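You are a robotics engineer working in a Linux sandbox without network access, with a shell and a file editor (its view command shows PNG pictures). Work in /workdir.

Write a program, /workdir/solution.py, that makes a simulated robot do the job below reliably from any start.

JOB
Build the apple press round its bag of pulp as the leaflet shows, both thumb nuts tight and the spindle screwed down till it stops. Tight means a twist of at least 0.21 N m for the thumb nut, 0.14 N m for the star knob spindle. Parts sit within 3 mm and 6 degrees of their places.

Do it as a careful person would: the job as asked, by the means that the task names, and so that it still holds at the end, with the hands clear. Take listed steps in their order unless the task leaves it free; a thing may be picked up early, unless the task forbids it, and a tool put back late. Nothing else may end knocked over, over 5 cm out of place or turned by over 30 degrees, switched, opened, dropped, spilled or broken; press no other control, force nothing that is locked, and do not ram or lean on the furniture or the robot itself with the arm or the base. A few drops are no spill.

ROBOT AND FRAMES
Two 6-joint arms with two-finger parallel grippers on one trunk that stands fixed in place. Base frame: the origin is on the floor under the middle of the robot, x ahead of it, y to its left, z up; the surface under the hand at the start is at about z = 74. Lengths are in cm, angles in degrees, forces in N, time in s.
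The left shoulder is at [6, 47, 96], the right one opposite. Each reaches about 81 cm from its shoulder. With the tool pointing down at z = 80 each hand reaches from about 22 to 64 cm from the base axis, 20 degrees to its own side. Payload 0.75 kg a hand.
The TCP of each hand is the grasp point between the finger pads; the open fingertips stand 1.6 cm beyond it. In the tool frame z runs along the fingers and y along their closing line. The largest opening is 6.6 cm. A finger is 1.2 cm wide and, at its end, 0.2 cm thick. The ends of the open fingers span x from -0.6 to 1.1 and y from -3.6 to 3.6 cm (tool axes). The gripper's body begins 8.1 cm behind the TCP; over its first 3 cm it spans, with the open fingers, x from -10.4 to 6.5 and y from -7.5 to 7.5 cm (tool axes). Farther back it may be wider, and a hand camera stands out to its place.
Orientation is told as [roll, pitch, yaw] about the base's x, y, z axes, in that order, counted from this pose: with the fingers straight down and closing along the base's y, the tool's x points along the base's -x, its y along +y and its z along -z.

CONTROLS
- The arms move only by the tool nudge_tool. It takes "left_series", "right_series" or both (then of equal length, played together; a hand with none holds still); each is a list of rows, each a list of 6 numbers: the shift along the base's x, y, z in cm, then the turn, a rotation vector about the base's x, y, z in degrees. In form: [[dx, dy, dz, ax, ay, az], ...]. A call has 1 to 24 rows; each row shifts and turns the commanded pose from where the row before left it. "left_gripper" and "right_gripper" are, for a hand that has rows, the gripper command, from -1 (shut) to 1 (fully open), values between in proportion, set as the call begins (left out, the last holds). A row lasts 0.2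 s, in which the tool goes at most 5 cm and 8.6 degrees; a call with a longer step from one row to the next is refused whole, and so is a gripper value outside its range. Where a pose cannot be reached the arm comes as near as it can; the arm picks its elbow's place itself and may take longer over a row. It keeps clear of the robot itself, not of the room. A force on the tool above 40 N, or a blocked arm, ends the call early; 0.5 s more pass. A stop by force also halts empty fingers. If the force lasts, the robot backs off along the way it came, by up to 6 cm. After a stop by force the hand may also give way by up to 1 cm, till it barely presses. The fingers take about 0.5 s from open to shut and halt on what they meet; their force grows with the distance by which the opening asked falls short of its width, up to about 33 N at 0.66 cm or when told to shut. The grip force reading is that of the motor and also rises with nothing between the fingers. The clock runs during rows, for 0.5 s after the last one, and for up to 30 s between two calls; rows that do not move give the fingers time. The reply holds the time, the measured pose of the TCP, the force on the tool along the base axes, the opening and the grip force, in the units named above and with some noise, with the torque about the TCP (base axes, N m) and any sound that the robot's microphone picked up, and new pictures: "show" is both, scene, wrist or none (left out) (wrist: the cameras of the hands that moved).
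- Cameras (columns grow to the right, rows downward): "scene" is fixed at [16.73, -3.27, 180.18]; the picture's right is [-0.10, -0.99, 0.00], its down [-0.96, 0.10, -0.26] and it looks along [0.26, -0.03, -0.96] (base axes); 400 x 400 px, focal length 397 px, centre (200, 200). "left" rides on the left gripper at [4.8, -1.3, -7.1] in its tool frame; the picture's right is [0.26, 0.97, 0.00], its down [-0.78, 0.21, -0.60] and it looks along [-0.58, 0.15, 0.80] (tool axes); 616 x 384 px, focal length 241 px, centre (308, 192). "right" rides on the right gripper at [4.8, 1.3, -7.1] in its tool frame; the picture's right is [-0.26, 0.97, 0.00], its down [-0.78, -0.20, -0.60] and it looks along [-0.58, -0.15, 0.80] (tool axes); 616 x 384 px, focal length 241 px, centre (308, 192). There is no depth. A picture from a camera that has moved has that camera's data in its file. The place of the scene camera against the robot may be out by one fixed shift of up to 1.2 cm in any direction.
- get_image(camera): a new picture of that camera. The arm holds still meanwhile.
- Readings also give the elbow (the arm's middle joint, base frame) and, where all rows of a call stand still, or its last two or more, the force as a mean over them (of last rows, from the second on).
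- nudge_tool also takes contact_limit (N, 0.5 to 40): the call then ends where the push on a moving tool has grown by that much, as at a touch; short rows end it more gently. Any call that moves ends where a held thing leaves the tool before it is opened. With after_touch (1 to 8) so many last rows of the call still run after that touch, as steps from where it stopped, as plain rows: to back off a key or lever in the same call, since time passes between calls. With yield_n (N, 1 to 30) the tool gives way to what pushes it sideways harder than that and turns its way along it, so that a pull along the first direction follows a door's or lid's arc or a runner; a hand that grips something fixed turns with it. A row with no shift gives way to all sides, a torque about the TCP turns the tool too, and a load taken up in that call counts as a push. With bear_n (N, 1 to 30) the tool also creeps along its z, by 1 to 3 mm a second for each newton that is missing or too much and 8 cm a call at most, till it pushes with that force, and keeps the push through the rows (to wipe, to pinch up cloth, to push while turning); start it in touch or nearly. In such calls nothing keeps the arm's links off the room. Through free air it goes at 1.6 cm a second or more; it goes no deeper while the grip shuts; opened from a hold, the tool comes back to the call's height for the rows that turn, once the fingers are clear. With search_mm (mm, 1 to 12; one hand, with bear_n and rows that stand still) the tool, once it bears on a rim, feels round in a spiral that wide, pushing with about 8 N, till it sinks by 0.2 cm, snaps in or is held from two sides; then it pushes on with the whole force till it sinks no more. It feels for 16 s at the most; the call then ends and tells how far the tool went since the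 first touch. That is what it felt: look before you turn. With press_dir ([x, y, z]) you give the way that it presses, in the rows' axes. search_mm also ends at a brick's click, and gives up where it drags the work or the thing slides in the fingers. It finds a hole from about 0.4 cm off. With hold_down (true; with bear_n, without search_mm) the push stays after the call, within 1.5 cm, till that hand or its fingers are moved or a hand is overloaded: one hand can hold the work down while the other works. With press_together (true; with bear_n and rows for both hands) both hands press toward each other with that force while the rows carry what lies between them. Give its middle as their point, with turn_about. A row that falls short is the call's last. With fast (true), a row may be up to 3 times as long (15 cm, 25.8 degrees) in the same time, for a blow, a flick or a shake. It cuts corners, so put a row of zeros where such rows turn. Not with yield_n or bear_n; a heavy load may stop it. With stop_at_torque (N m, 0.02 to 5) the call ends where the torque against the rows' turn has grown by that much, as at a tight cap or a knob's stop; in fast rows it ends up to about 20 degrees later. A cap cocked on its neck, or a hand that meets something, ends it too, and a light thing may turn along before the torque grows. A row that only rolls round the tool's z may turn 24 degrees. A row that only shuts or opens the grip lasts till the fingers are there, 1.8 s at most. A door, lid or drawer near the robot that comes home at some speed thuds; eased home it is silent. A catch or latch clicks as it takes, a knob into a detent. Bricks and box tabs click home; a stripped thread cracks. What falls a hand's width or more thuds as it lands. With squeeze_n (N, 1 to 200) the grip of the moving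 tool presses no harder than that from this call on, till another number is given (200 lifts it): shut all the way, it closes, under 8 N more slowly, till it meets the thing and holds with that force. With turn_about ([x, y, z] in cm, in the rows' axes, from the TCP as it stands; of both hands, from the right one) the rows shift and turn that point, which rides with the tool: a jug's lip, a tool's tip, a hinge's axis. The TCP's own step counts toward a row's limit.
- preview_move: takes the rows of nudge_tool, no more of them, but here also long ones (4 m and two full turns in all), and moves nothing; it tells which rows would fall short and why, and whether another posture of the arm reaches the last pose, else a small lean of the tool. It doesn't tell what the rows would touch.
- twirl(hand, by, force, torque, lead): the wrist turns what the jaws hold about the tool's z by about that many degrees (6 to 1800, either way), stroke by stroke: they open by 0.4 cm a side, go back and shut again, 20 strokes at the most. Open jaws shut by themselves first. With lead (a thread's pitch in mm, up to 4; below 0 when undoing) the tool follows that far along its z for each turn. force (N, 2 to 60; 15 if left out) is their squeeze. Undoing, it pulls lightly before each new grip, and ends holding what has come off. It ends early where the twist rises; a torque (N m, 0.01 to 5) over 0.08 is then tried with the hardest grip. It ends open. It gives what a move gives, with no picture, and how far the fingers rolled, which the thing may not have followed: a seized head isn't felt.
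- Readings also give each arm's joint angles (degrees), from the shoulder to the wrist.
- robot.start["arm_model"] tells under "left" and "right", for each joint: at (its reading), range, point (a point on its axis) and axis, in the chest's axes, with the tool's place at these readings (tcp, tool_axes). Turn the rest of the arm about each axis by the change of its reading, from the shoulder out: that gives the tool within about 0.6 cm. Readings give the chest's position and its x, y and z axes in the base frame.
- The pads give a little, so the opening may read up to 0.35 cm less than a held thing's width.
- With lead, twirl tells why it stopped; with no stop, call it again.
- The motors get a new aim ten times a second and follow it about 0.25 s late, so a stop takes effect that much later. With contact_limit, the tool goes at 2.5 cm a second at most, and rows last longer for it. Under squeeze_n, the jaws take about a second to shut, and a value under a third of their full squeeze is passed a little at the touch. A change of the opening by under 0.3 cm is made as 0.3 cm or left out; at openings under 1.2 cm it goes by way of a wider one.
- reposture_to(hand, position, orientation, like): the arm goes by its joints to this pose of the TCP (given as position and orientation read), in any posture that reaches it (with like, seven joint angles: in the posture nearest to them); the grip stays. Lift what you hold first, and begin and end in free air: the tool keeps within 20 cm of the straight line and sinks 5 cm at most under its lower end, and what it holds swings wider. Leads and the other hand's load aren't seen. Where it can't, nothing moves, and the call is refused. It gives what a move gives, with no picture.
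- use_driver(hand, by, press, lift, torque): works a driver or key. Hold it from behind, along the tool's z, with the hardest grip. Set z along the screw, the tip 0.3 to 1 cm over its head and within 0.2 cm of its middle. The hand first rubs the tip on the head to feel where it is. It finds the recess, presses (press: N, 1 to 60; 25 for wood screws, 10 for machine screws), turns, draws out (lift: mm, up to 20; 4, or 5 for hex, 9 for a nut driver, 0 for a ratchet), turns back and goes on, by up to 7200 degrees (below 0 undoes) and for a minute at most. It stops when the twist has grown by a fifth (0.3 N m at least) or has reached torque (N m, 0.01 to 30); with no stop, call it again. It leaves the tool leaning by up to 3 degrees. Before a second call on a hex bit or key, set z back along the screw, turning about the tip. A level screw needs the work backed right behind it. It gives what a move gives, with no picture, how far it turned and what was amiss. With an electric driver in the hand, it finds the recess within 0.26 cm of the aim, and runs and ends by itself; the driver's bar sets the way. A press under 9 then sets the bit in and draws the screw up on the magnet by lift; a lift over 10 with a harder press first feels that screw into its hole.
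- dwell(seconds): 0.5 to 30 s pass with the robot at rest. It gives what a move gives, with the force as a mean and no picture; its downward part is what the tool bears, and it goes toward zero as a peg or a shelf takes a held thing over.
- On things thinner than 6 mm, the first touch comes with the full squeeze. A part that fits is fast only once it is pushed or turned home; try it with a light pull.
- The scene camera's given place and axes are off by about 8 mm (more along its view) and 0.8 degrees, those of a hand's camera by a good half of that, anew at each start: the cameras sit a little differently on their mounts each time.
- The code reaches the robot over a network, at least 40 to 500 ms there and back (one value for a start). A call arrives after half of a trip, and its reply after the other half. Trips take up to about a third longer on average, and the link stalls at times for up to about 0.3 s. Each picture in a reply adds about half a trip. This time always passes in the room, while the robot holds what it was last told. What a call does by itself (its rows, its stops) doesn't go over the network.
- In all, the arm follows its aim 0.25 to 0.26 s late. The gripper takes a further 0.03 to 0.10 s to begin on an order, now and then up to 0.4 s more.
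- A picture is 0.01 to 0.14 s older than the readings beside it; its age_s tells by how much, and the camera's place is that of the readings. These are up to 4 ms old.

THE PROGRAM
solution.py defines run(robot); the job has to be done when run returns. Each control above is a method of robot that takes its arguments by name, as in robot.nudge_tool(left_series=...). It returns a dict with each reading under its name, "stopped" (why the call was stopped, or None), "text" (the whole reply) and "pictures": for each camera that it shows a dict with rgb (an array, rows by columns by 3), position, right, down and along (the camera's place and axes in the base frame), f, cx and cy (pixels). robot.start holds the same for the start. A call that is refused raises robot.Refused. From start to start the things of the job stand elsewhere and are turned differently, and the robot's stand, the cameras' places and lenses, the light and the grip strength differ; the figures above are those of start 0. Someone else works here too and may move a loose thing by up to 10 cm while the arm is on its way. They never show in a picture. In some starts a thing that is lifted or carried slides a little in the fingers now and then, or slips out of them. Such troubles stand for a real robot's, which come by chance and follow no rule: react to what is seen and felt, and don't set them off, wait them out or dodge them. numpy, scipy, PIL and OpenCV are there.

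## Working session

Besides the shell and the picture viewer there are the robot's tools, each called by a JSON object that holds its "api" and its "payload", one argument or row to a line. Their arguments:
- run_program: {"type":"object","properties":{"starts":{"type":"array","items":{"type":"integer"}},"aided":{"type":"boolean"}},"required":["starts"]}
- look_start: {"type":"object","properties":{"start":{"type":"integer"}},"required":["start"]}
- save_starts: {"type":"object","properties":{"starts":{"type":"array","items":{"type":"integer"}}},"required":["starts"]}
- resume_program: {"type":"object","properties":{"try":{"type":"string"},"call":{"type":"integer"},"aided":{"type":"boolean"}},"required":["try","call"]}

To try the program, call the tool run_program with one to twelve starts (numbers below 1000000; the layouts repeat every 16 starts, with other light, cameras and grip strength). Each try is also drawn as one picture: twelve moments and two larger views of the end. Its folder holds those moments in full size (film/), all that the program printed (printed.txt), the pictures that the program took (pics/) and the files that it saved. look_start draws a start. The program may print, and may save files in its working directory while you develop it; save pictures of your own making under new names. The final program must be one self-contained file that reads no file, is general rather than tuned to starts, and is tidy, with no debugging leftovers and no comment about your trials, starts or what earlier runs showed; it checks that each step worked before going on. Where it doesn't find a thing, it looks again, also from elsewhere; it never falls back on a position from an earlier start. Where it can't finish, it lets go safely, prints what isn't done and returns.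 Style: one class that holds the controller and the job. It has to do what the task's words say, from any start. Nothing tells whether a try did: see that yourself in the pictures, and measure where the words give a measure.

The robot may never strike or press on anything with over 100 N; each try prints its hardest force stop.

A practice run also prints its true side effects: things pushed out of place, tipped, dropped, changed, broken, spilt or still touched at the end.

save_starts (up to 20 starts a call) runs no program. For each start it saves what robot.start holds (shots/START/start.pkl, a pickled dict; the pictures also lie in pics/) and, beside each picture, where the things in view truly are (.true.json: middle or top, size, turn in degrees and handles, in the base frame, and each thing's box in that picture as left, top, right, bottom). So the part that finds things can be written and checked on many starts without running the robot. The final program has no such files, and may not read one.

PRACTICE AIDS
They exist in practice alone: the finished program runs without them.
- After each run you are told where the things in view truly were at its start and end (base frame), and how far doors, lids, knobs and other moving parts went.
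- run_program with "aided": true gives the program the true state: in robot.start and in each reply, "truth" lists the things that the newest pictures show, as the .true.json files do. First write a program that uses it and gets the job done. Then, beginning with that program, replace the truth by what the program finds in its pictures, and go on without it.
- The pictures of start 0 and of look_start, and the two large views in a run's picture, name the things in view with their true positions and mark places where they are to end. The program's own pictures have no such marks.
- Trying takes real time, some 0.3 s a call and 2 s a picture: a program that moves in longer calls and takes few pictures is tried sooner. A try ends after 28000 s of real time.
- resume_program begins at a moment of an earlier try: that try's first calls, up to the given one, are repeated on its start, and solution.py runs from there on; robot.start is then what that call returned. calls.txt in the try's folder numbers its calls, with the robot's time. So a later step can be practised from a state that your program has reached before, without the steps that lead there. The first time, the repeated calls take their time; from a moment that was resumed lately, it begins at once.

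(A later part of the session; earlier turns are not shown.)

```bash
cd /workdir && ls && wc -l src/*.py && cat src/a_geom.py src/b_vision.py
```

```text
__pycache__
ba.py
build.sh
cal2.pkl
cal3.pkl
cal5.pkl
cal5.py
cal6.py
close.pkl
crop.py
dev.py
devrun.py
eng.py
exp1.py
kin.py
lg
mont.py
old
pics
plot.py
press.py
rr.py
runs
shapefit.py
shots
show.py
solution.py
src
start0
sv.py
t1.py
t2.py
t3.py
t4.py
t5.py
t6.py
t7.py
t8.py
v
v0.pkl
viz.py
  283 src/a_geom.py
  141 src/b_vision.py
   92 src/c_arm.py
   86 src/d_kit.py
  401 src/e_ctl.py
  112 src/f_fine.py
  145 src/g_hand.py
 1260 total
"""Builds the apple press round its bag of pulp.

Lengths are in cm and angles in degrees. Poses are 4 x 4 matrices in the press frame: its origin
is on the table top under the middle of the press, z is up and the spout points along -x.
"""
from types import SimpleNamespace as Rec

import cv2
import numpy as np
from scipy.spatial.distance import cdist
from scipy.spatial.transform import Rotation

X, Y, Z = 0, 1, 2
EYE = np.eye(4)
inv, norm = np.linalg.inv, np.linalg.norm


# ---------------------------------------------------------------- rigid motions

def spin(axis, degrees):
    angle, i, j = np.radians(degrees), (axis + 1) % 3, (axis + 2) % 3
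    pose = np.zeros(np.shape(angle) + (4, 4)) + EYE
    pose[..., i, i] = pose[..., j, j] = np.cos(angle)
    pose[..., j, i], pose[..., i, j] = np.sin(angle), -np.sin(angle)
    return pose


def shift(x=0.0, y=0.0, z=0.0):
    pose = np.zeros(np.broadcast(x, y, z).shape + (4, 4)) + EYE
    pose[..., 0, 3], pose[..., 1, 3], pose[..., 2, 3] = x, y, z
    return pose


def motion(six):
    """The pose with this shift and rotation vector."""
    six = np.array(six, float)
    pose = shift(six[..., 0], six[..., 1], six[..., 2])
    pose[..., :3, :3] = Rotation.from_rotvec(six[..., 3:], degrees=True).as_matrix()
    return pose


def six_of(pose):
    turn = Rotation.from_matrix(pose[..., :3, :3]).as_rotvec(degrees=True)
    return np.concatenate([pose[..., :3, 3], turn], -1)


def step_between(start, end):
    """Shift and rotation vector from one pose to another, along the outer axes."""
    turn = six_of(end @ inv(start))[..., 3:]
    return np.concatenate([end[..., :3, 3] - start[..., :3, 3], turn], -1)


def stepped(pose, six):
    """The pose shifted, and turned about its own origin, along the outer axes."""
    out = motion(six) @ pose
    out[..., :3, 3] = pose[..., :3, 3] + np.asarray(six)[..., :3]
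    return out


def moved(pose, points):
    return points @ pose[..., :3, :3].swapaxes(-1, -2) + pose[..., None, :3, 3]


def grid(*axes):
    return np.stack(np.meshgrid(*axes, indexing="ij"), -1).reshape(-1, len(axes)).astype(float)


def span(half, step):
    """Evenly spaced values from -half to half, zero among them."""
    count = int(round(half / step))
    return np.arange(-count, count + 1) * step


def unit(vectors):
    return vectors / (norm(vectors, axis=-1, keepdims=True) + 1e-12)


def angle_between(a, b):
    return np.degrees(np.arccos(np.clip((unit(a) * unit(b)).sum(-1), -1, 1)))


def pointing(heading, tilt):
    """Tool orientation: the fingers lean from straight down toward `heading`, camera below."""
    return spin(Z, heading) @ spin(Y, 180.0 - np.asarray(tilt))


# ---------------------------------------------------------------- solids
# A shape is a list of solids. The same solids give the edges that the cameras look for, hide
# what lies behind them and keep the arms clear.

def along(a, b, step):
    """Points on the line from a to b, and its direction at each."""
    a, b = np.array(a, float), np.array(b, float)
    count = max(1, int(norm(b - a) / step))
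    part = (np.arange(count)[:, None] + 0.5) / count
    return np.hstack([a + (b - a) * part, np.tile(unit(b - a), (count, 1))])


def ring(radius, z, step):
    count = max(10, int(2 * np.pi * radius / step))
    angle = 2 * np.pi * (np.arange(count) + 0.5) / count
    cos, sin = np.cos(angle), np.sin(angle)
    return np.c_[radius * cos, radius * sin, z + 0 * cos, -sin, cos, 0 * cos]


def wires(lines, step=0.5):
    """Edges without a body."""
    edges = np.vstack([along(a, b, step) for a, b in lines])
    return Rec(kind="wires", pose=EYE, edges=edges)


def rim(radius, z, y=0.0, step=0.4):
    """A round edge without a body."""
    return Rec(kind="wires", pose=shift(y=y), edges=ring(radius, z, step))


def slab(z0, low, z1, high=None, step=0.5):
    """A box or wedge with the sections (x0, x1, y0, y1) at z0 and z1. Step 0: no edges."""
    low = np.array(low, float)
    high = low if high is None else np.array(high, float)
    corners = np.array([[s[i], s[j], z] for s, z in ((low, z0), (high, z1))
                        for i, j in ((0, 2), (1, 2), (1, 3), (0, 3))])
    planes = np.zeros((6, 4))
    for k, lean in enumerate((high - low) / (z1 - z0)):
        planes[k, [k // 2, 2, 3]] = np.array([1, -lean, lean * z0 - low[k]]) / np.hypot(1, lean)
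    planes[4:, 2:] = [[1, -z0], [1, -z1]]
    planes[::2] *= -1
    pairs = [pair for k in range(4) for pair in
             ((k, (k + 1) % 4), (k + 4, (k + 1) % 4 + 4), (k, k + 4))] if step else []
    edges = [along(corners[a], corners[b], step) for a, b in pairs]
    middle = corners.mean(0)
    return Rec(kind="slab", pose=EYE, planes=planes, corners=corners, middle=middle, step=step,
               size=norm(corners - middle, axis=1).max(),
               edges=np.vstack(edges + [np.zeros((0, 6))]))


def box(dx, dy, z0, z1, x=0.0, y=0.0, step=0.5):
    return slab(z0, (x - dx / 2, x + dx / 2, y - dy / 2, y + dy / 2), z1, step=step)


def drum(radius, z0, z1, bore=0.0, top=None, ends=(0, 1), step=0.4):
    """A cylinder, tube or cone about z; `ends` tells which of its rims show as edges."""
    radii = (radius, radius if top is None else top)
    rims = [ring(r, (z0, z1)[end], step) for end in ends if step for r in (radii[end], bore) if r]
    corners = grid(*[(-max(radii), max(radii))] * 2, (z0, z1))
    return Rec(kind="drum", pose=EYE, radii=radii, bore=bore, z0=z0, z1=z1, corners=corners,
               middle=corners.mean(0), size=np.hypot(max(radii), (z1 - z0) / 2), step=step,
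               smooth=False,
               edges=np.vstack(rims + [np.zeros((0, 6))]))


def lathe(profile, step=0.5):
    """A smooth body of revolution from (radius, z) pairs; only its contour shows as an edge."""
    shape = [drum(r0, z0, z1, top=r1, ends=(0,), step=step)
             for (r0, z0), (r1, z1) in zip(profile, profile[1:])]
    for solid in shape:
        solid.smooth = True
    return shape


def placed(shape, pose):
    return [Rec(**{**vars(solid), "pose": pose @ solid.pose}) for solid in shape]


def skin(shape, step):
    """Points all over the surface of a shape."""
    def spread(length):
        return np.linspace(0, 1, int(np.ceil(length / step)) + 1)

    out = []
    for solid in shape:
        if solid.kind == "slab":
            c = solid.corners
            u, v, w = grid(*[spread(max(norm(c[k] - c[0]), norm(c[6] - c[m])))
                             for k, m in ((1, 7), (3, 5), (4, 2))]).T[..., None]
            outer = ((u % 1 == 0) | (v % 1 == 0) | (w % 1 == 0))[:, 0]
            low, high = [a + (b - a) * u + (d - a) * v for a, b, _, d in (c[:4], c[4:])]
            out.append(moved(solid.pose, (low + (high - low) * w)[outer]))
        elif solid.kind == "drum":
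            for part in spread(solid.z1 - solid.z0):
                outer = np.interp(part, (0, 1), solid.radii)
                inner = solid.bore if part % 1 == 0 else outer
                for radius in inner + (outer - inner) * spread(outer - inner):
                    points = ring(radius, solid.z0 + part * (solid.z1 - solid.z0), step)[:, :3]
                    out.append(moved(solid.pose, points))
    return np.vstack(out)


def distance(shape, points, cap):
    """How far each point is from the shape (negative inside), up to `cap`."""
    out = np.full(len(points), float(cap))
    low, high = points.min(0) - cap, points.max(0) + cap
    columns = points.T.copy()
    for solid in shape:
        if solid.kind == "wires":
            continue
        corners = moved(solid.pose, solid.corners)
        first, last = corners.min(0), corners.max(0)
        if (first > high).any() or (last < low).any():
            continue
        near = np.flatnonzero((columns[Z] < last[Z] + cap) & (abs(
            columns[Y] - (first[Y] + last[Y]) / 2) < (last[Y] - first[Y]) / 2 + cap))
        near = near[(columns[X, near] > first[X] - cap) & (columns[X, near] < last[X] + cap)]
        if not len(near):
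            continue
        local = (points[near] - solid.pose[:3, 3]) @ solid.pose[:3, :3]
        if solid.kind == "slab":
            over = solid.planes[:, :3] @ local.T + solid.planes[:, 3:]
            over = np.maximum(over[::2], over[1::2])
        else:
            radial, z = np.hypot(local[:, 0], local[:, 1]), local[:, 2]
            side = radial - np.interp(z, (solid.z0, solid.z1), solid.radii)
            side = np.maximum(side, solid.bore - radial) if solid.bore else side
            over = np.array([side, np.maximum(solid.z0 - z, z - solid.z1)])
        gap = norm(np.maximum(over, 0), axis=0) + np.minimum(over.max(0), 0)
        out[near] = np.minimum(out[near], gap)
    return out


def hidden(shape, eye, points, shrink=0.04):
    """Which points the shape hides from the eye."""
    out = np.zeros(len(points), bool)
    solids = [solid for solid in shape if solid.kind != "wires"]
    if not solids or not len(points):
        return out
    rays = points - eye
    middles = np.array([s.pose[:3, :3] @ s.middle + s.pose[:3, 3] for s in solids]) - eye
    sizes = np.array([s.size for s in solids])[:, None]
    ahead = middles @ unit(rays).T
    close = ((middles ** 2).sum(1)[:, None] - ahead ** 2 < sizes ** 2) & (
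        ahead - sizes < norm(rays, axis=1))
    for k in np.flatnonzero(close.any(1)):
        solid, which = solids[k], np.flatnonzero(close[k] & ~out)
        start = (eye - solid.pose[:3, 3]) @ solid.pose[:3, :3]
        out[which] = crosses(solid, start, rays[which] @ solid.pose[:3, :3], shrink)
    return out


def crosses(solid, start, rays, shrink):
    """Whether the stretches from `start` to `start + rays` pass through the solid."""
    with np.errstate(all="ignore"):
        if solid.kind == "slab":
            rate = solid.planes[:, :3] @ rays.T
            at = -(solid.planes[:, :3] @ start + solid.planes[:, 3] + shrink)[:, None] / rate
            return np.where(rate < 0, at, 0).max(0) < np.where(rate >= 0, at, 1).min(0).clip(None, 1)

        def within(radius):
            a, b = (rays[:, :2] ** 2).sum(1), rays[:, :2] @ start[:2]
            root = np.sqrt(b * b - a * (start[:2] @ start[:2] - radius ** 2))
            return (-b - root) / a, (-b + root) / a

        caps = (np.array([[solid.z0 + shrink], [solid.z1 - shrink]]) - start[2]) / rays[:, 2]
        enter, leave = within(min(solid.radii) - shrink)
        enter = np.maximum(enter, caps.min(0)).clip(0, None)
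        leave = np.minimum(leave, caps.max(0)).clip(None, 1)
        if not solid.bore:
            return enter < leave
        first, last = within(solid.bore + shrink)
        return (enter < leave) & ~((first < enter) & (leave < last))


def outline(shape, eye):
    """Points and directions of all edges of a shape, with the flanks of round solids."""
    out, faced = [], None
    for solid in shape:
        edges = [solid.edges]
        if solid.kind == "drum" and solid.step:
            x, y, z = (eye - solid.pose[:3, 3]) @ solid.pose[:3, :3]
            (r0, r1), z0, z1 = solid.radii, solid.z0, solid.z1
            level = r0 + (r1 - r0) * (z - z0) / (z1 - z0)
            if solid.smooth:
                facing = solid.edges[:, :2] @ (x, y) / r0
                below = np.full(len(facing), z < z0) if faced is None else facing > faced
                edges, faced = [solid.edges[below != (facing > level)]], level
            cos = level / (np.hypot(x, y) + 1e-9)
            for side in (-1, 1) if abs(cos) < 1 else ():
                angle = np.arctan2(y, x) + side * np.arccos(cos)
                u, v = np.cos(angle), np.sin(angle)
                edges.append(along((r0 * u, r0 * v, z0), (r1 * u, r1 * v, z1), solid.step))
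        edges = np.vstack(edges)
        out.append(np.hstack([moved(solid.pose, edges[:, :3]), edges[:, 3:] @ solid.pose[:3, :3].T]))
    return np.vstack(out)


# ---------------------------------------------------------------- pictures

def view_of(picture):
    """A picture with its camera's pose (as read, in the base frame)."""
    pose = shift(*picture["position"])
    u, _, v = np.linalg.svd(np.c_[picture["right"], picture["down"], picture["along"]])
    pose[:3, :3] = u @ v
    rgb = np.asarray(picture["rgb"]).astype(np.float32)
    return Rec(rgb=rgb, tone=16 * np.sqrt(cv2.GaussianBlur(rgb, (0, 0), 0.6) + 4), pose=pose,
               f=picture["f"], centre=np.array([picture["cx"], picture["cy"]]) - 0.5,
               robot=[], maps={})


def project(view, points):
    local = (points - view.pose[:3, 3]) @ view.pose[:3, :3]
    return local[..., :2] / local[..., 2:].clip(1e-3, None) * view.f + view.centre


def in_frame(view, pixels, margin=3):
    size = np.array(view.rgb.shape[1::-1])
    return ((pixels > margin) & (pixels < size - 1 - margin)).all(-1)


def sample(image, pixels):
    """The image's values at a 2-D array of pixel places."""
    return cv2.remap(image, pixels.astype(np.float32), None, cv2.INTER_LINEAR,
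                     borderMode=cv2.BORDER_REPLICATE)


def in_sight(view, points, others):
    """Which points the view shows, clear of the other things and of the robot."""
    eye = view.pose[:3, 3]
    seen = in_frame(view, project(view, points))
    seen[seen] = ~hidden(view.robot, eye, points[seen], -0.06)
    seen[seen] = ~hidden(others, eye, points[seen])
    return seen


def seen_edges(view, shape, others):
    edges = outline(shape, view.pose[:3, 3])
    edges = edges[in_sight(view, edges[:, :3], shape + others)]
    return edges[angle_between(edges[:, 3:], edges[:, :3] - view.pose[:3, 3]) % 172 > 8]


def edge_normals(view, edges):
    pixels = project(view, edges[:, :3])
    tangent = unit(project(view, edges[:, :3] + 0.01 * edges[:, 3:]) - pixels)
    return pixels, tangent[:, ::-1] * (-1, 1)


def nearest_edge(view, pixels, normals, reach):
    """Offset (px) along each normal to the likeliest edge in the picture, and its contrast."""
    offsets = span(2.5 * reach + 1.5, 0.5)
    line = pixels[:, None] + offsets[:, None] * normals[:, None]
    aside = 1.2 * normals[:, None, ::-1] * (1, -1)
    colour = sum(sample(view.tone, line + k * aside) for k in (-1, 0, 1)) / 3
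    slope = norm(colour[:, 2:] - colour[:, :-2], axis=2)
    before, here, after = slope[:, :-2], slope[:, 1:-1], slope[:, 2:]
    offsets = offsets[2:-2] + 0.25 * (before - after) / np.minimum(before - 2 * here + after, -1e-6)
    contrast = np.where((here > before) & (here >= after) & (here > 3), here, 0)
    offsets = np.where(contrast > 0, offsets, 0)
    best = (np.sqrt(contrast) * np.exp(-0.35 * (offsets / reach) ** 2)).argmax(1)
    return offsets[np.arange(len(best)), best], contrast[np.arange(len(best)), best]


def align(shape, frame, views, others, doubt, reaches=(3, 2, 1.5, 1, 1)):
    """The small motion that lays the shape's edges on those in the views.

    `doubt` is how far the shape may be off, along and about the axes of `frame`. The result
    also tells the share of edges that were met and how firmly the pictures fix the motion.
    """
    prior = np.diag(1.0 / np.square(doubt))
    six, start, sets = np.zeros(6), EYE, []
    for k, reach in enumerate([*reaches, reaches[-1]]):
        now = frame @ motion(six)
        if k in (0, len(reaches) - 2):
            start = now
            sets = [seen_edges(v, placed(shape, now @ inv(frame)), others) for v in views]
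        carry = now @ inv(start)
        firmness, pull, met = np.zeros((6, 6)), np.zeros(6), [np.zeros(0)]
        for view, edges in zip(views, sets):
            if not len(edges):
                continue
            edges = np.hstack([moved(carry, edges[:, :3]), edges[:, 3:] @ carry[:3, :3].T])
            pixels, normals = edge_normals(view, edges)
            offset, contrast = nearest_edge(view, pixels, normals, reach)
            depth = (edges[:, :3] - view.pose[:3, 3]) @ view.pose[:3, 2]
            inward = -(normals * (pixels - view.centre)).sum(1)
            rate = np.c_[view.f * normals, inward] / depth[:, None] @ view.pose[:3, :3].T
            lever = np.cross(edges[:, :3] - now[:3, 3], rate) * np.pi / 180
            rows = np.hstack([rate @ now[:3, :3], lever @ now[:3, :3]])
            weight = np.clip(contrast / 15, 0, 1) / (1 + (offset / (0.6 * reach)) ** 2) / reach
            firmness += rows.T @ (rows * weight[:, None])
            pull += rows.T @ (weight * offset)
            met.append(np.clip(contrast / 8, 0, 1) * np.exp(-0.5 * (offset / 0.8) ** 2))
        if k < len(reaches):
            six = six_of(motion(six) @ motion(np.linalg.solve(firmness + prior, pull - prior @ six)))
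    met = np.concatenate(met)
    return Rec(change=now @ inv(frame), six=six, firmness=firmness, count=len(met),
               share=met.sum() / (len(met) + 5))


def edge_maps(view, blur):
    """How strong an edge runs near each pixel, for eight directions of its normal."""
    if blur not in view.maps:
        smooth = cv2.GaussianBlur(view.tone, (0, 0), 0.7)
        dx, dy = [cv2.Sobel(smooth, -1, *order, scale=1 / 8) for order in ((1, 0), (0, 1))]
        xx, xy, yy = (dx * dx).sum(2), (dx * dy).sum(2), (dy * dy).sum(2)
        lead, strength = np.arctan2(2 * xy, xx - yy), np.sqrt(xx + yy)
        strength = np.clip((strength - 2) / 8, 0, 1)
        maps = []
        for k in range(8):
            one = strength * np.clip(np.cos(lead - k * np.pi / 4), 0, 1) ** 4
            one = cv2.GaussianBlur(one.astype(np.float32), (0, 0), blur)
            maps.append(np.pad(one - cv2.blur(one, (12 * blur + 1,) * 2), 1))
        view.maps[blur] = np.array(maps, np.float16)
    return view.maps[blur]


def search(shape, poses, shifts, views, others, blur=1, keep=3, most=150):
    """The best few of these poses, each tried with all these shifts, by the edges in the views."""
    found = []
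    for pose in poses:
        score, count = np.zeros(len(shifts)), 20
        for view in views:
            edges = seen_edges(view, placed(shape, pose), others)
            edges = edges[::len(edges) // most + 1]
            normals = edge_normals(view, edges)[1]
            way = np.round(np.arctan2(normals[:, 1], normals[:, 0]) * 8 / np.pi).astype(int) % 8
            maps = edge_maps(view, blur)
            pixels = project(view, edges[:, :3] + shifts[:, None]) + 1.5
            column, row = [pixels[..., k].clip(0, maps.shape[2 - k] - 1).astype(int) for k in (0, 1)]
            score += maps[way, row, column].sum(1, dtype=float)
            count += len(edges)
        for _ in range(2):
            best = score.argmax()
            found.append((score[best] / count, shift(*shifts[best]) @ pose))
            score[norm(shifts - shifts[best], axis=1) < 0.6] = -np.inf
    return [pose for _, pose in sorted(found, key=lambda pair: -pair[0])[:keep]]
```

```bash
cd /workdir && cat src/c_arm.py src/d_kit.py
```

```text
# ---------------------------------------------------------------- the arms

SIDE = {"left": -1, "right": 1}
OTHER = {"left": "right", "right": "left"}
OPEN = 6.6
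TIP = np.array([0.25, 0.0, 1.55])
JOINT_LOW = np.array([-40, -70, 24, -160, 12, -166])
JOINT_HIGH = np.array([110, 66, 160, 160, 120, 166])
FRICTION = np.array([0.23, 0.72, 0.45, 0.15, 0.12, 0.3])
FINGER_CORNERS = np.array([
    [-0.239, -0.018, 1.509], [0.743, 0.0, 1.552], [0.089, 0.193, -0.249], [1.741, 0.618, -3.797],
    [0.942, 0.579, -4.281], [-2.4, 0.588, -4.574], [1.659, 2.112, -2.962], [0.677, 0.196, 1.649],
    [-1.19, 0.534, -3.901]])
FINGER = [slab(-4.2, (-2.3, 1.85, 0.58, 2.6), 1.6, (-0.23, 0.75, 0.0, 0.2), step=0),
          slab(-8.0, (-2.5, 3.3, 0.5, 2.6), -5.0, step=0),
          slab(-5.0, (-2.55, 3.0, 0.6, 2.6), -3.9, (-2.2, 1.8, 0.6, 2.5), step=0)]
PALM = [slab(-11.0, (-3.7, 3.3, -7.5, 7.5), -7.6, step=0),
        slab(-14.3, (-11.2, -3.7, -2.2, 2.2), -9.3, step=0),
        slab(-15.0, (-3.7, 2.5, -2.4, 2.4), -11.0, step=0)]
TRUNK = [slab(60, (-30, 18.8, -62, 62), 84.5, step=0)] + [
    box(13, 13, 84, 101, 6, 47 * side, step=0) for side in (-1, 1)]
LINK_RADIUS = 4.2


def shoulder(hand):
    return shift(6, -47 * SIDE[hand], 96)


def chain(hand, joints):
    """Poses of the elbow and the tool, from the shoulder, at these six joint readings."""
    q, side = np.moveaxis(np.asarray(joints, float), -1, 0), SIDE[hand]
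    elbow = spin(Z, side * q[0]) @ spin(Y, q[1]) @ shift(6, 0, 30) @ spin(Y, q[2] - 90)
    wrist = elbow @ shift(30) @ spin(X, side * q[3]) @ spin(Y, q[4]) @ spin(X, side * q[5])
    return elbow, wrist @ shift(20) @ spin(Y, 90)


def unchain(hand, tool):
    """The joint readings for tool poses given from the shoulder; NaN where out of reach."""
    wrist, upper, bend = tool[..., :3, 3] - 20 * tool[..., :3, 2], np.hypot(30, 6), np.arctan2(6, 30)
    with np.errstate(invalid="ignore"):
        knee = np.arccos(((wrist ** 2).sum(-1) - upper ** 2 - 900) / (60 * upper))
    rise = np.arctan2(np.hypot(wrist[..., 0], wrist[..., 1]), wrist[..., 2])
    q0, q1, q2 = np.degrees([np.arctan2(wrist[..., 1], wrist[..., 0]), rise - bend - np.arctan2(
        30 * np.sin(knee), upper + 30 * np.cos(knee)), knee + bend])
    w = spin(Y, 90 - q1 - q2) @ spin(Z, -q0) @ tool @ spin(Y, -90)
    q3, q4, q5 = np.degrees([np.arctan2(w[..., 1, 0], -w[..., 2, 0]),
                             np.arccos(w[..., 0, 0].clip(-1, 1)),
                             np.arctan2(w[..., 0, 1], w[..., 0, 2])])
    side = SIDE[hand]
    return np.stack([side * q0, q1, q2, side * q3, q4, side * q5], -1)


def slack(joints):
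    """How many degrees the joints stay inside their working range (-99: out of reach)."""
    room = np.minimum(joints - JOINT_LOW, JOINT_HIGH - joints).min(-1)
    return np.nan_to_num(room, nan=-99.0)


def sag(joints):
    """Command minus reading, in the middle of each joint's friction band."""
    lean = np.radians(np.asarray(joints)[..., 1:2] + 10)
    return (-0.75 - 1.05 * np.sin(lean)) * np.eye(6)[1] + (0, 0, -0.35, 0, 0, 0)


def camera_mount(hand):
    side = SIDE[hand]
    return shift(4.8, 1.265 * side, -7.08) @ spin(Z, 14.8 * side) @ spin(Y, -36.64) @ spin(Z, 90)


def mirrored(shape, width):
    """Both fingers at this opening, from the shape of one."""
    one = placed(shape, shift(y=width / 2))
    return one + placed(one, np.diag([1.0, -1, 1, 1]))


def finger_edges(width):
    pairs = (0, 1), (0, 5), (7, 6), (1, 3), (2, 4), (2, 8)
    return mirrored([wires([FINGER_CORNERS[list(pair)] for pair in pairs], 0.25)], width)


def camera_body(hand):
    return [box(2.3, 2.2, -9.6, -7.0, 5.45, 1.3 * SIDE[hand], step=0)]


def link(start, end):
    """A stretch of the arm between two points."""
    pose, way = shift(*start), unit(end - start)
    across = unit(np.cross(way, (0.3, 0.5, 0.8)))
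    pose[:3, :3] = np.c_[across, np.cross(way, across), way]
    return placed([drum(LINK_RADIUS, -1.5, norm(end - start) + 1.5, step=0)], pose)


# ---------------------------------------------------------------- the kit

TABLE_HEIGHT = 74.0
BOARD_TOP = 0.85
BOARD = (-18.0, 14.0, -39.0, 39.0)
TABLE = (-22.0, 60.0, -80.0, 75.0)
POST_Y, POST_SHOULDER, ROD_TOP = 9.8, 11.68, 18.5
SOCKET_RIM, SOCKET_FLOOR = 4.7, 3.5
SOCKETS = [spin(Z, 90 + 36 * k) @ shift(5.3) for k in range(10)]
HOLDERS = [shift(x, y) for x in (-8.5, 0, 8.5) for y in (34, 28.2, 22.4, 16.6) if x >= 0 or y > 25]
HOLDER_RIM = 2.27
CUP = shift(1.9, -34.5)
UPRIGHT = spin(Z, np.arange(0, 360, 10.0))


def holds(width, yaws, tilts, heights, depth, price=0.0, x=0.0, y=0.0):
    """Ways to hold a part: the fingertips reach `depth` beyond the point (x, y, height)."""
    yaw, tilt, height = grid(yaws, tilts, heights).T
    poses = shift(x, y, height) @ pointing(yaw, tilt) @ shift(-TIP[X], 0, depth - TIP[Z])
    return [Rec(pose=pose, width=width, price=price + (lean / 45) ** 2)
            for pose, lean in zip(poses, tilt)]


def kind(name, shape, turns, ways):
    """A sort of part; `turns` are the turns that leave it looking the same."""
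    return Rec(name=name, shape=shape, skin=skin(shape, 0.45), turns=turns, holds=ways)


STAVE = kind("stave", [box(0.98, 2.37, 0, 8.5, step=0.3)], UPRIGHT[::18],
             holds(0.98, [90], span(60, 6), [7.5], 0.7) + holds(2.37, [0], span(60, 6), [7.5], 0.6, 0.3)
             + holds(2.37, [0], span(60, 6), [7.95], 0.4, 0.8)
             + holds(2.56, [-22.5, 22.5], span(54, 6), [7.5], 0.5, 1.5)
             + holds(2.56, [-22.5, 22.5], span(54, 6), [7.95], 0.4, 2.0))
HOOP = kind("hoop", [drum(6.43, 1.4, 1.8, bore=4.66, ends=[1]), rim(6.48, 0),
                     drum(6.48, 0, 1.7, bore=6.1, step=0)],
            UPRIGHT, holds(1.82, [0], span(36, 6), [1.2], 0.6, y=5.57)
            + holds(1.82, [0], span(36, 6), [1.2], 0.6, y=-5.57))
BAG = kind("bag", lathe([(3.7, 0), (4.2, 0.7), (4.2, 4.9), (3.3, 5.6), (1.0, 6.0)])
           + [drum(0.95, 6.0, 8.05, top=1.285, ends=[1])], UPRIGHT,
           holds(2.35, [0], span(42, 6), [7.2], 0.6))
PLATE = kind("plate", [drum(4.28, 0, 1.48), drum(1.99, 1.48, 3.87, ends=[1])], UPRIGHT,
             holds(4.0, [0], span(42, 6), [3.1], 0.7))
SLEEVE = kind("sleeve", [drum(0.87, 0, 3.59, bore=0.42, step=0.25)],
              np.vstack([UPRIGHT, shift(z=3.59) @ spin(X, 180) @ UPRIGHT]),
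              holds(1.76, [0], span(78, 6), [2.3], 0.45))
BEAM = kind("beam", [box(3.18, 22.58, 0, 1.58)] + [
    rim(r, 1.58, y, 0.25) for y, r in ((-POST_Y, 0.43), (0, 0.62), (POST_Y, 0.43))], UPRIGHT[::18],
    holds(3.2, [90], span(42, 6), [0.9], 0.55))
NUT = kind("nut", [drum(1.455, 0.62, 1.7, bore=0.37, step=0.25),
                   drum(0.79, 0, 0.62, ends=[0], step=0.25)],
           UPRIGHT, holds(2.95, [0], span(42, 6), [1.15], 0.5))
SPINDLE = kind("spindle", [drum(0.47, 0, 5.2, ends=[0], step=0.25), drum(1.08, 5.2, 6.2, ends=[0]),
                           drum(2.22, 6.2, 7.7)], UPRIGHT,
               holds(4.3, [0], span(78, 6), [6.95], 0.6))


def place(pose, entry=0.0, drops=(0.0,)):
    """Where a part rests, how high above that it meets its seat, and from where it may be let go."""
    return Rec(pose=pose, entry=entry, rise=entry + 1.0, drops=np.array(drops))


def fixtures():
    """The table, the parts board with its holders, and the base of the press."""
    x0, x1, y0, y1 = BOARD
    corners = [(x0, y0, BOARD_TOP), (x1, y0, BOARD_TOP), (x1, y1, BOARD_TOP), (x0, y1, BOARD_TOP)]
    shape = [slab(-4, TABLE, 0, step=0), slab(-1, BOARD, BOARD_TOP, step=0),
             wires(zip(corners, corners[1:] + corners[:1]), 1.5),
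             box(14.4, 23.5, 0, 2.0, step=0), box(4, 2.2, 3.0, 4.4, x=-8, step=0),
             drum(7.47, 1.5, 3.3, step=0), drum(7.47, 3.3, 4.37, bore=7.15, step=0),
             rim(7.47, 4.37, step=0.7)]
    for side in (-1, 1):
        shape.append(wires([((-5.2, 11.77 * side, 2.0), (5.2, 11.77 * side, 2.0)),
                            ((7.2 * side, -9.7, 2.0), (7.2 * side, 9.7, 2.0))], 0.8))
        post = [drum(1.3, 2.0, 4.0, top=0.9, step=0), drum(0.885, 4.0, POST_SHOULDER, ends=[1]),
                drum(0.378, POST_SHOULDER, ROD_TOP - 0.1, ends=[])]
        shape += placed(post, shift(y=POST_Y * side))
    for socket in SOCKETS:
        shape += placed([box(1.6, 3.0, 3.0, SOCKET_RIM, step=0)], socket)
    for holder in HOLDERS:
        shape += placed([box(1.72, 3.17, BOARD_TOP, HOLDER_RIM, step=0.8)], holder)
    shape += placed([drum(1.6, BOARD_TOP, 3.8, bore=0.7, ends=[1])], CUP)
    shape += [box(0.56, 0.56, BOARD_TOP, 2.1, -8.8, y, step=0) for y in (16.7, 22.5)]
    shape += [box(5.6, 1.4, BOARD_TOP, 2.1, 10.5, y, step=0) for y in (-19.5, -32.5)]
    return shape
```

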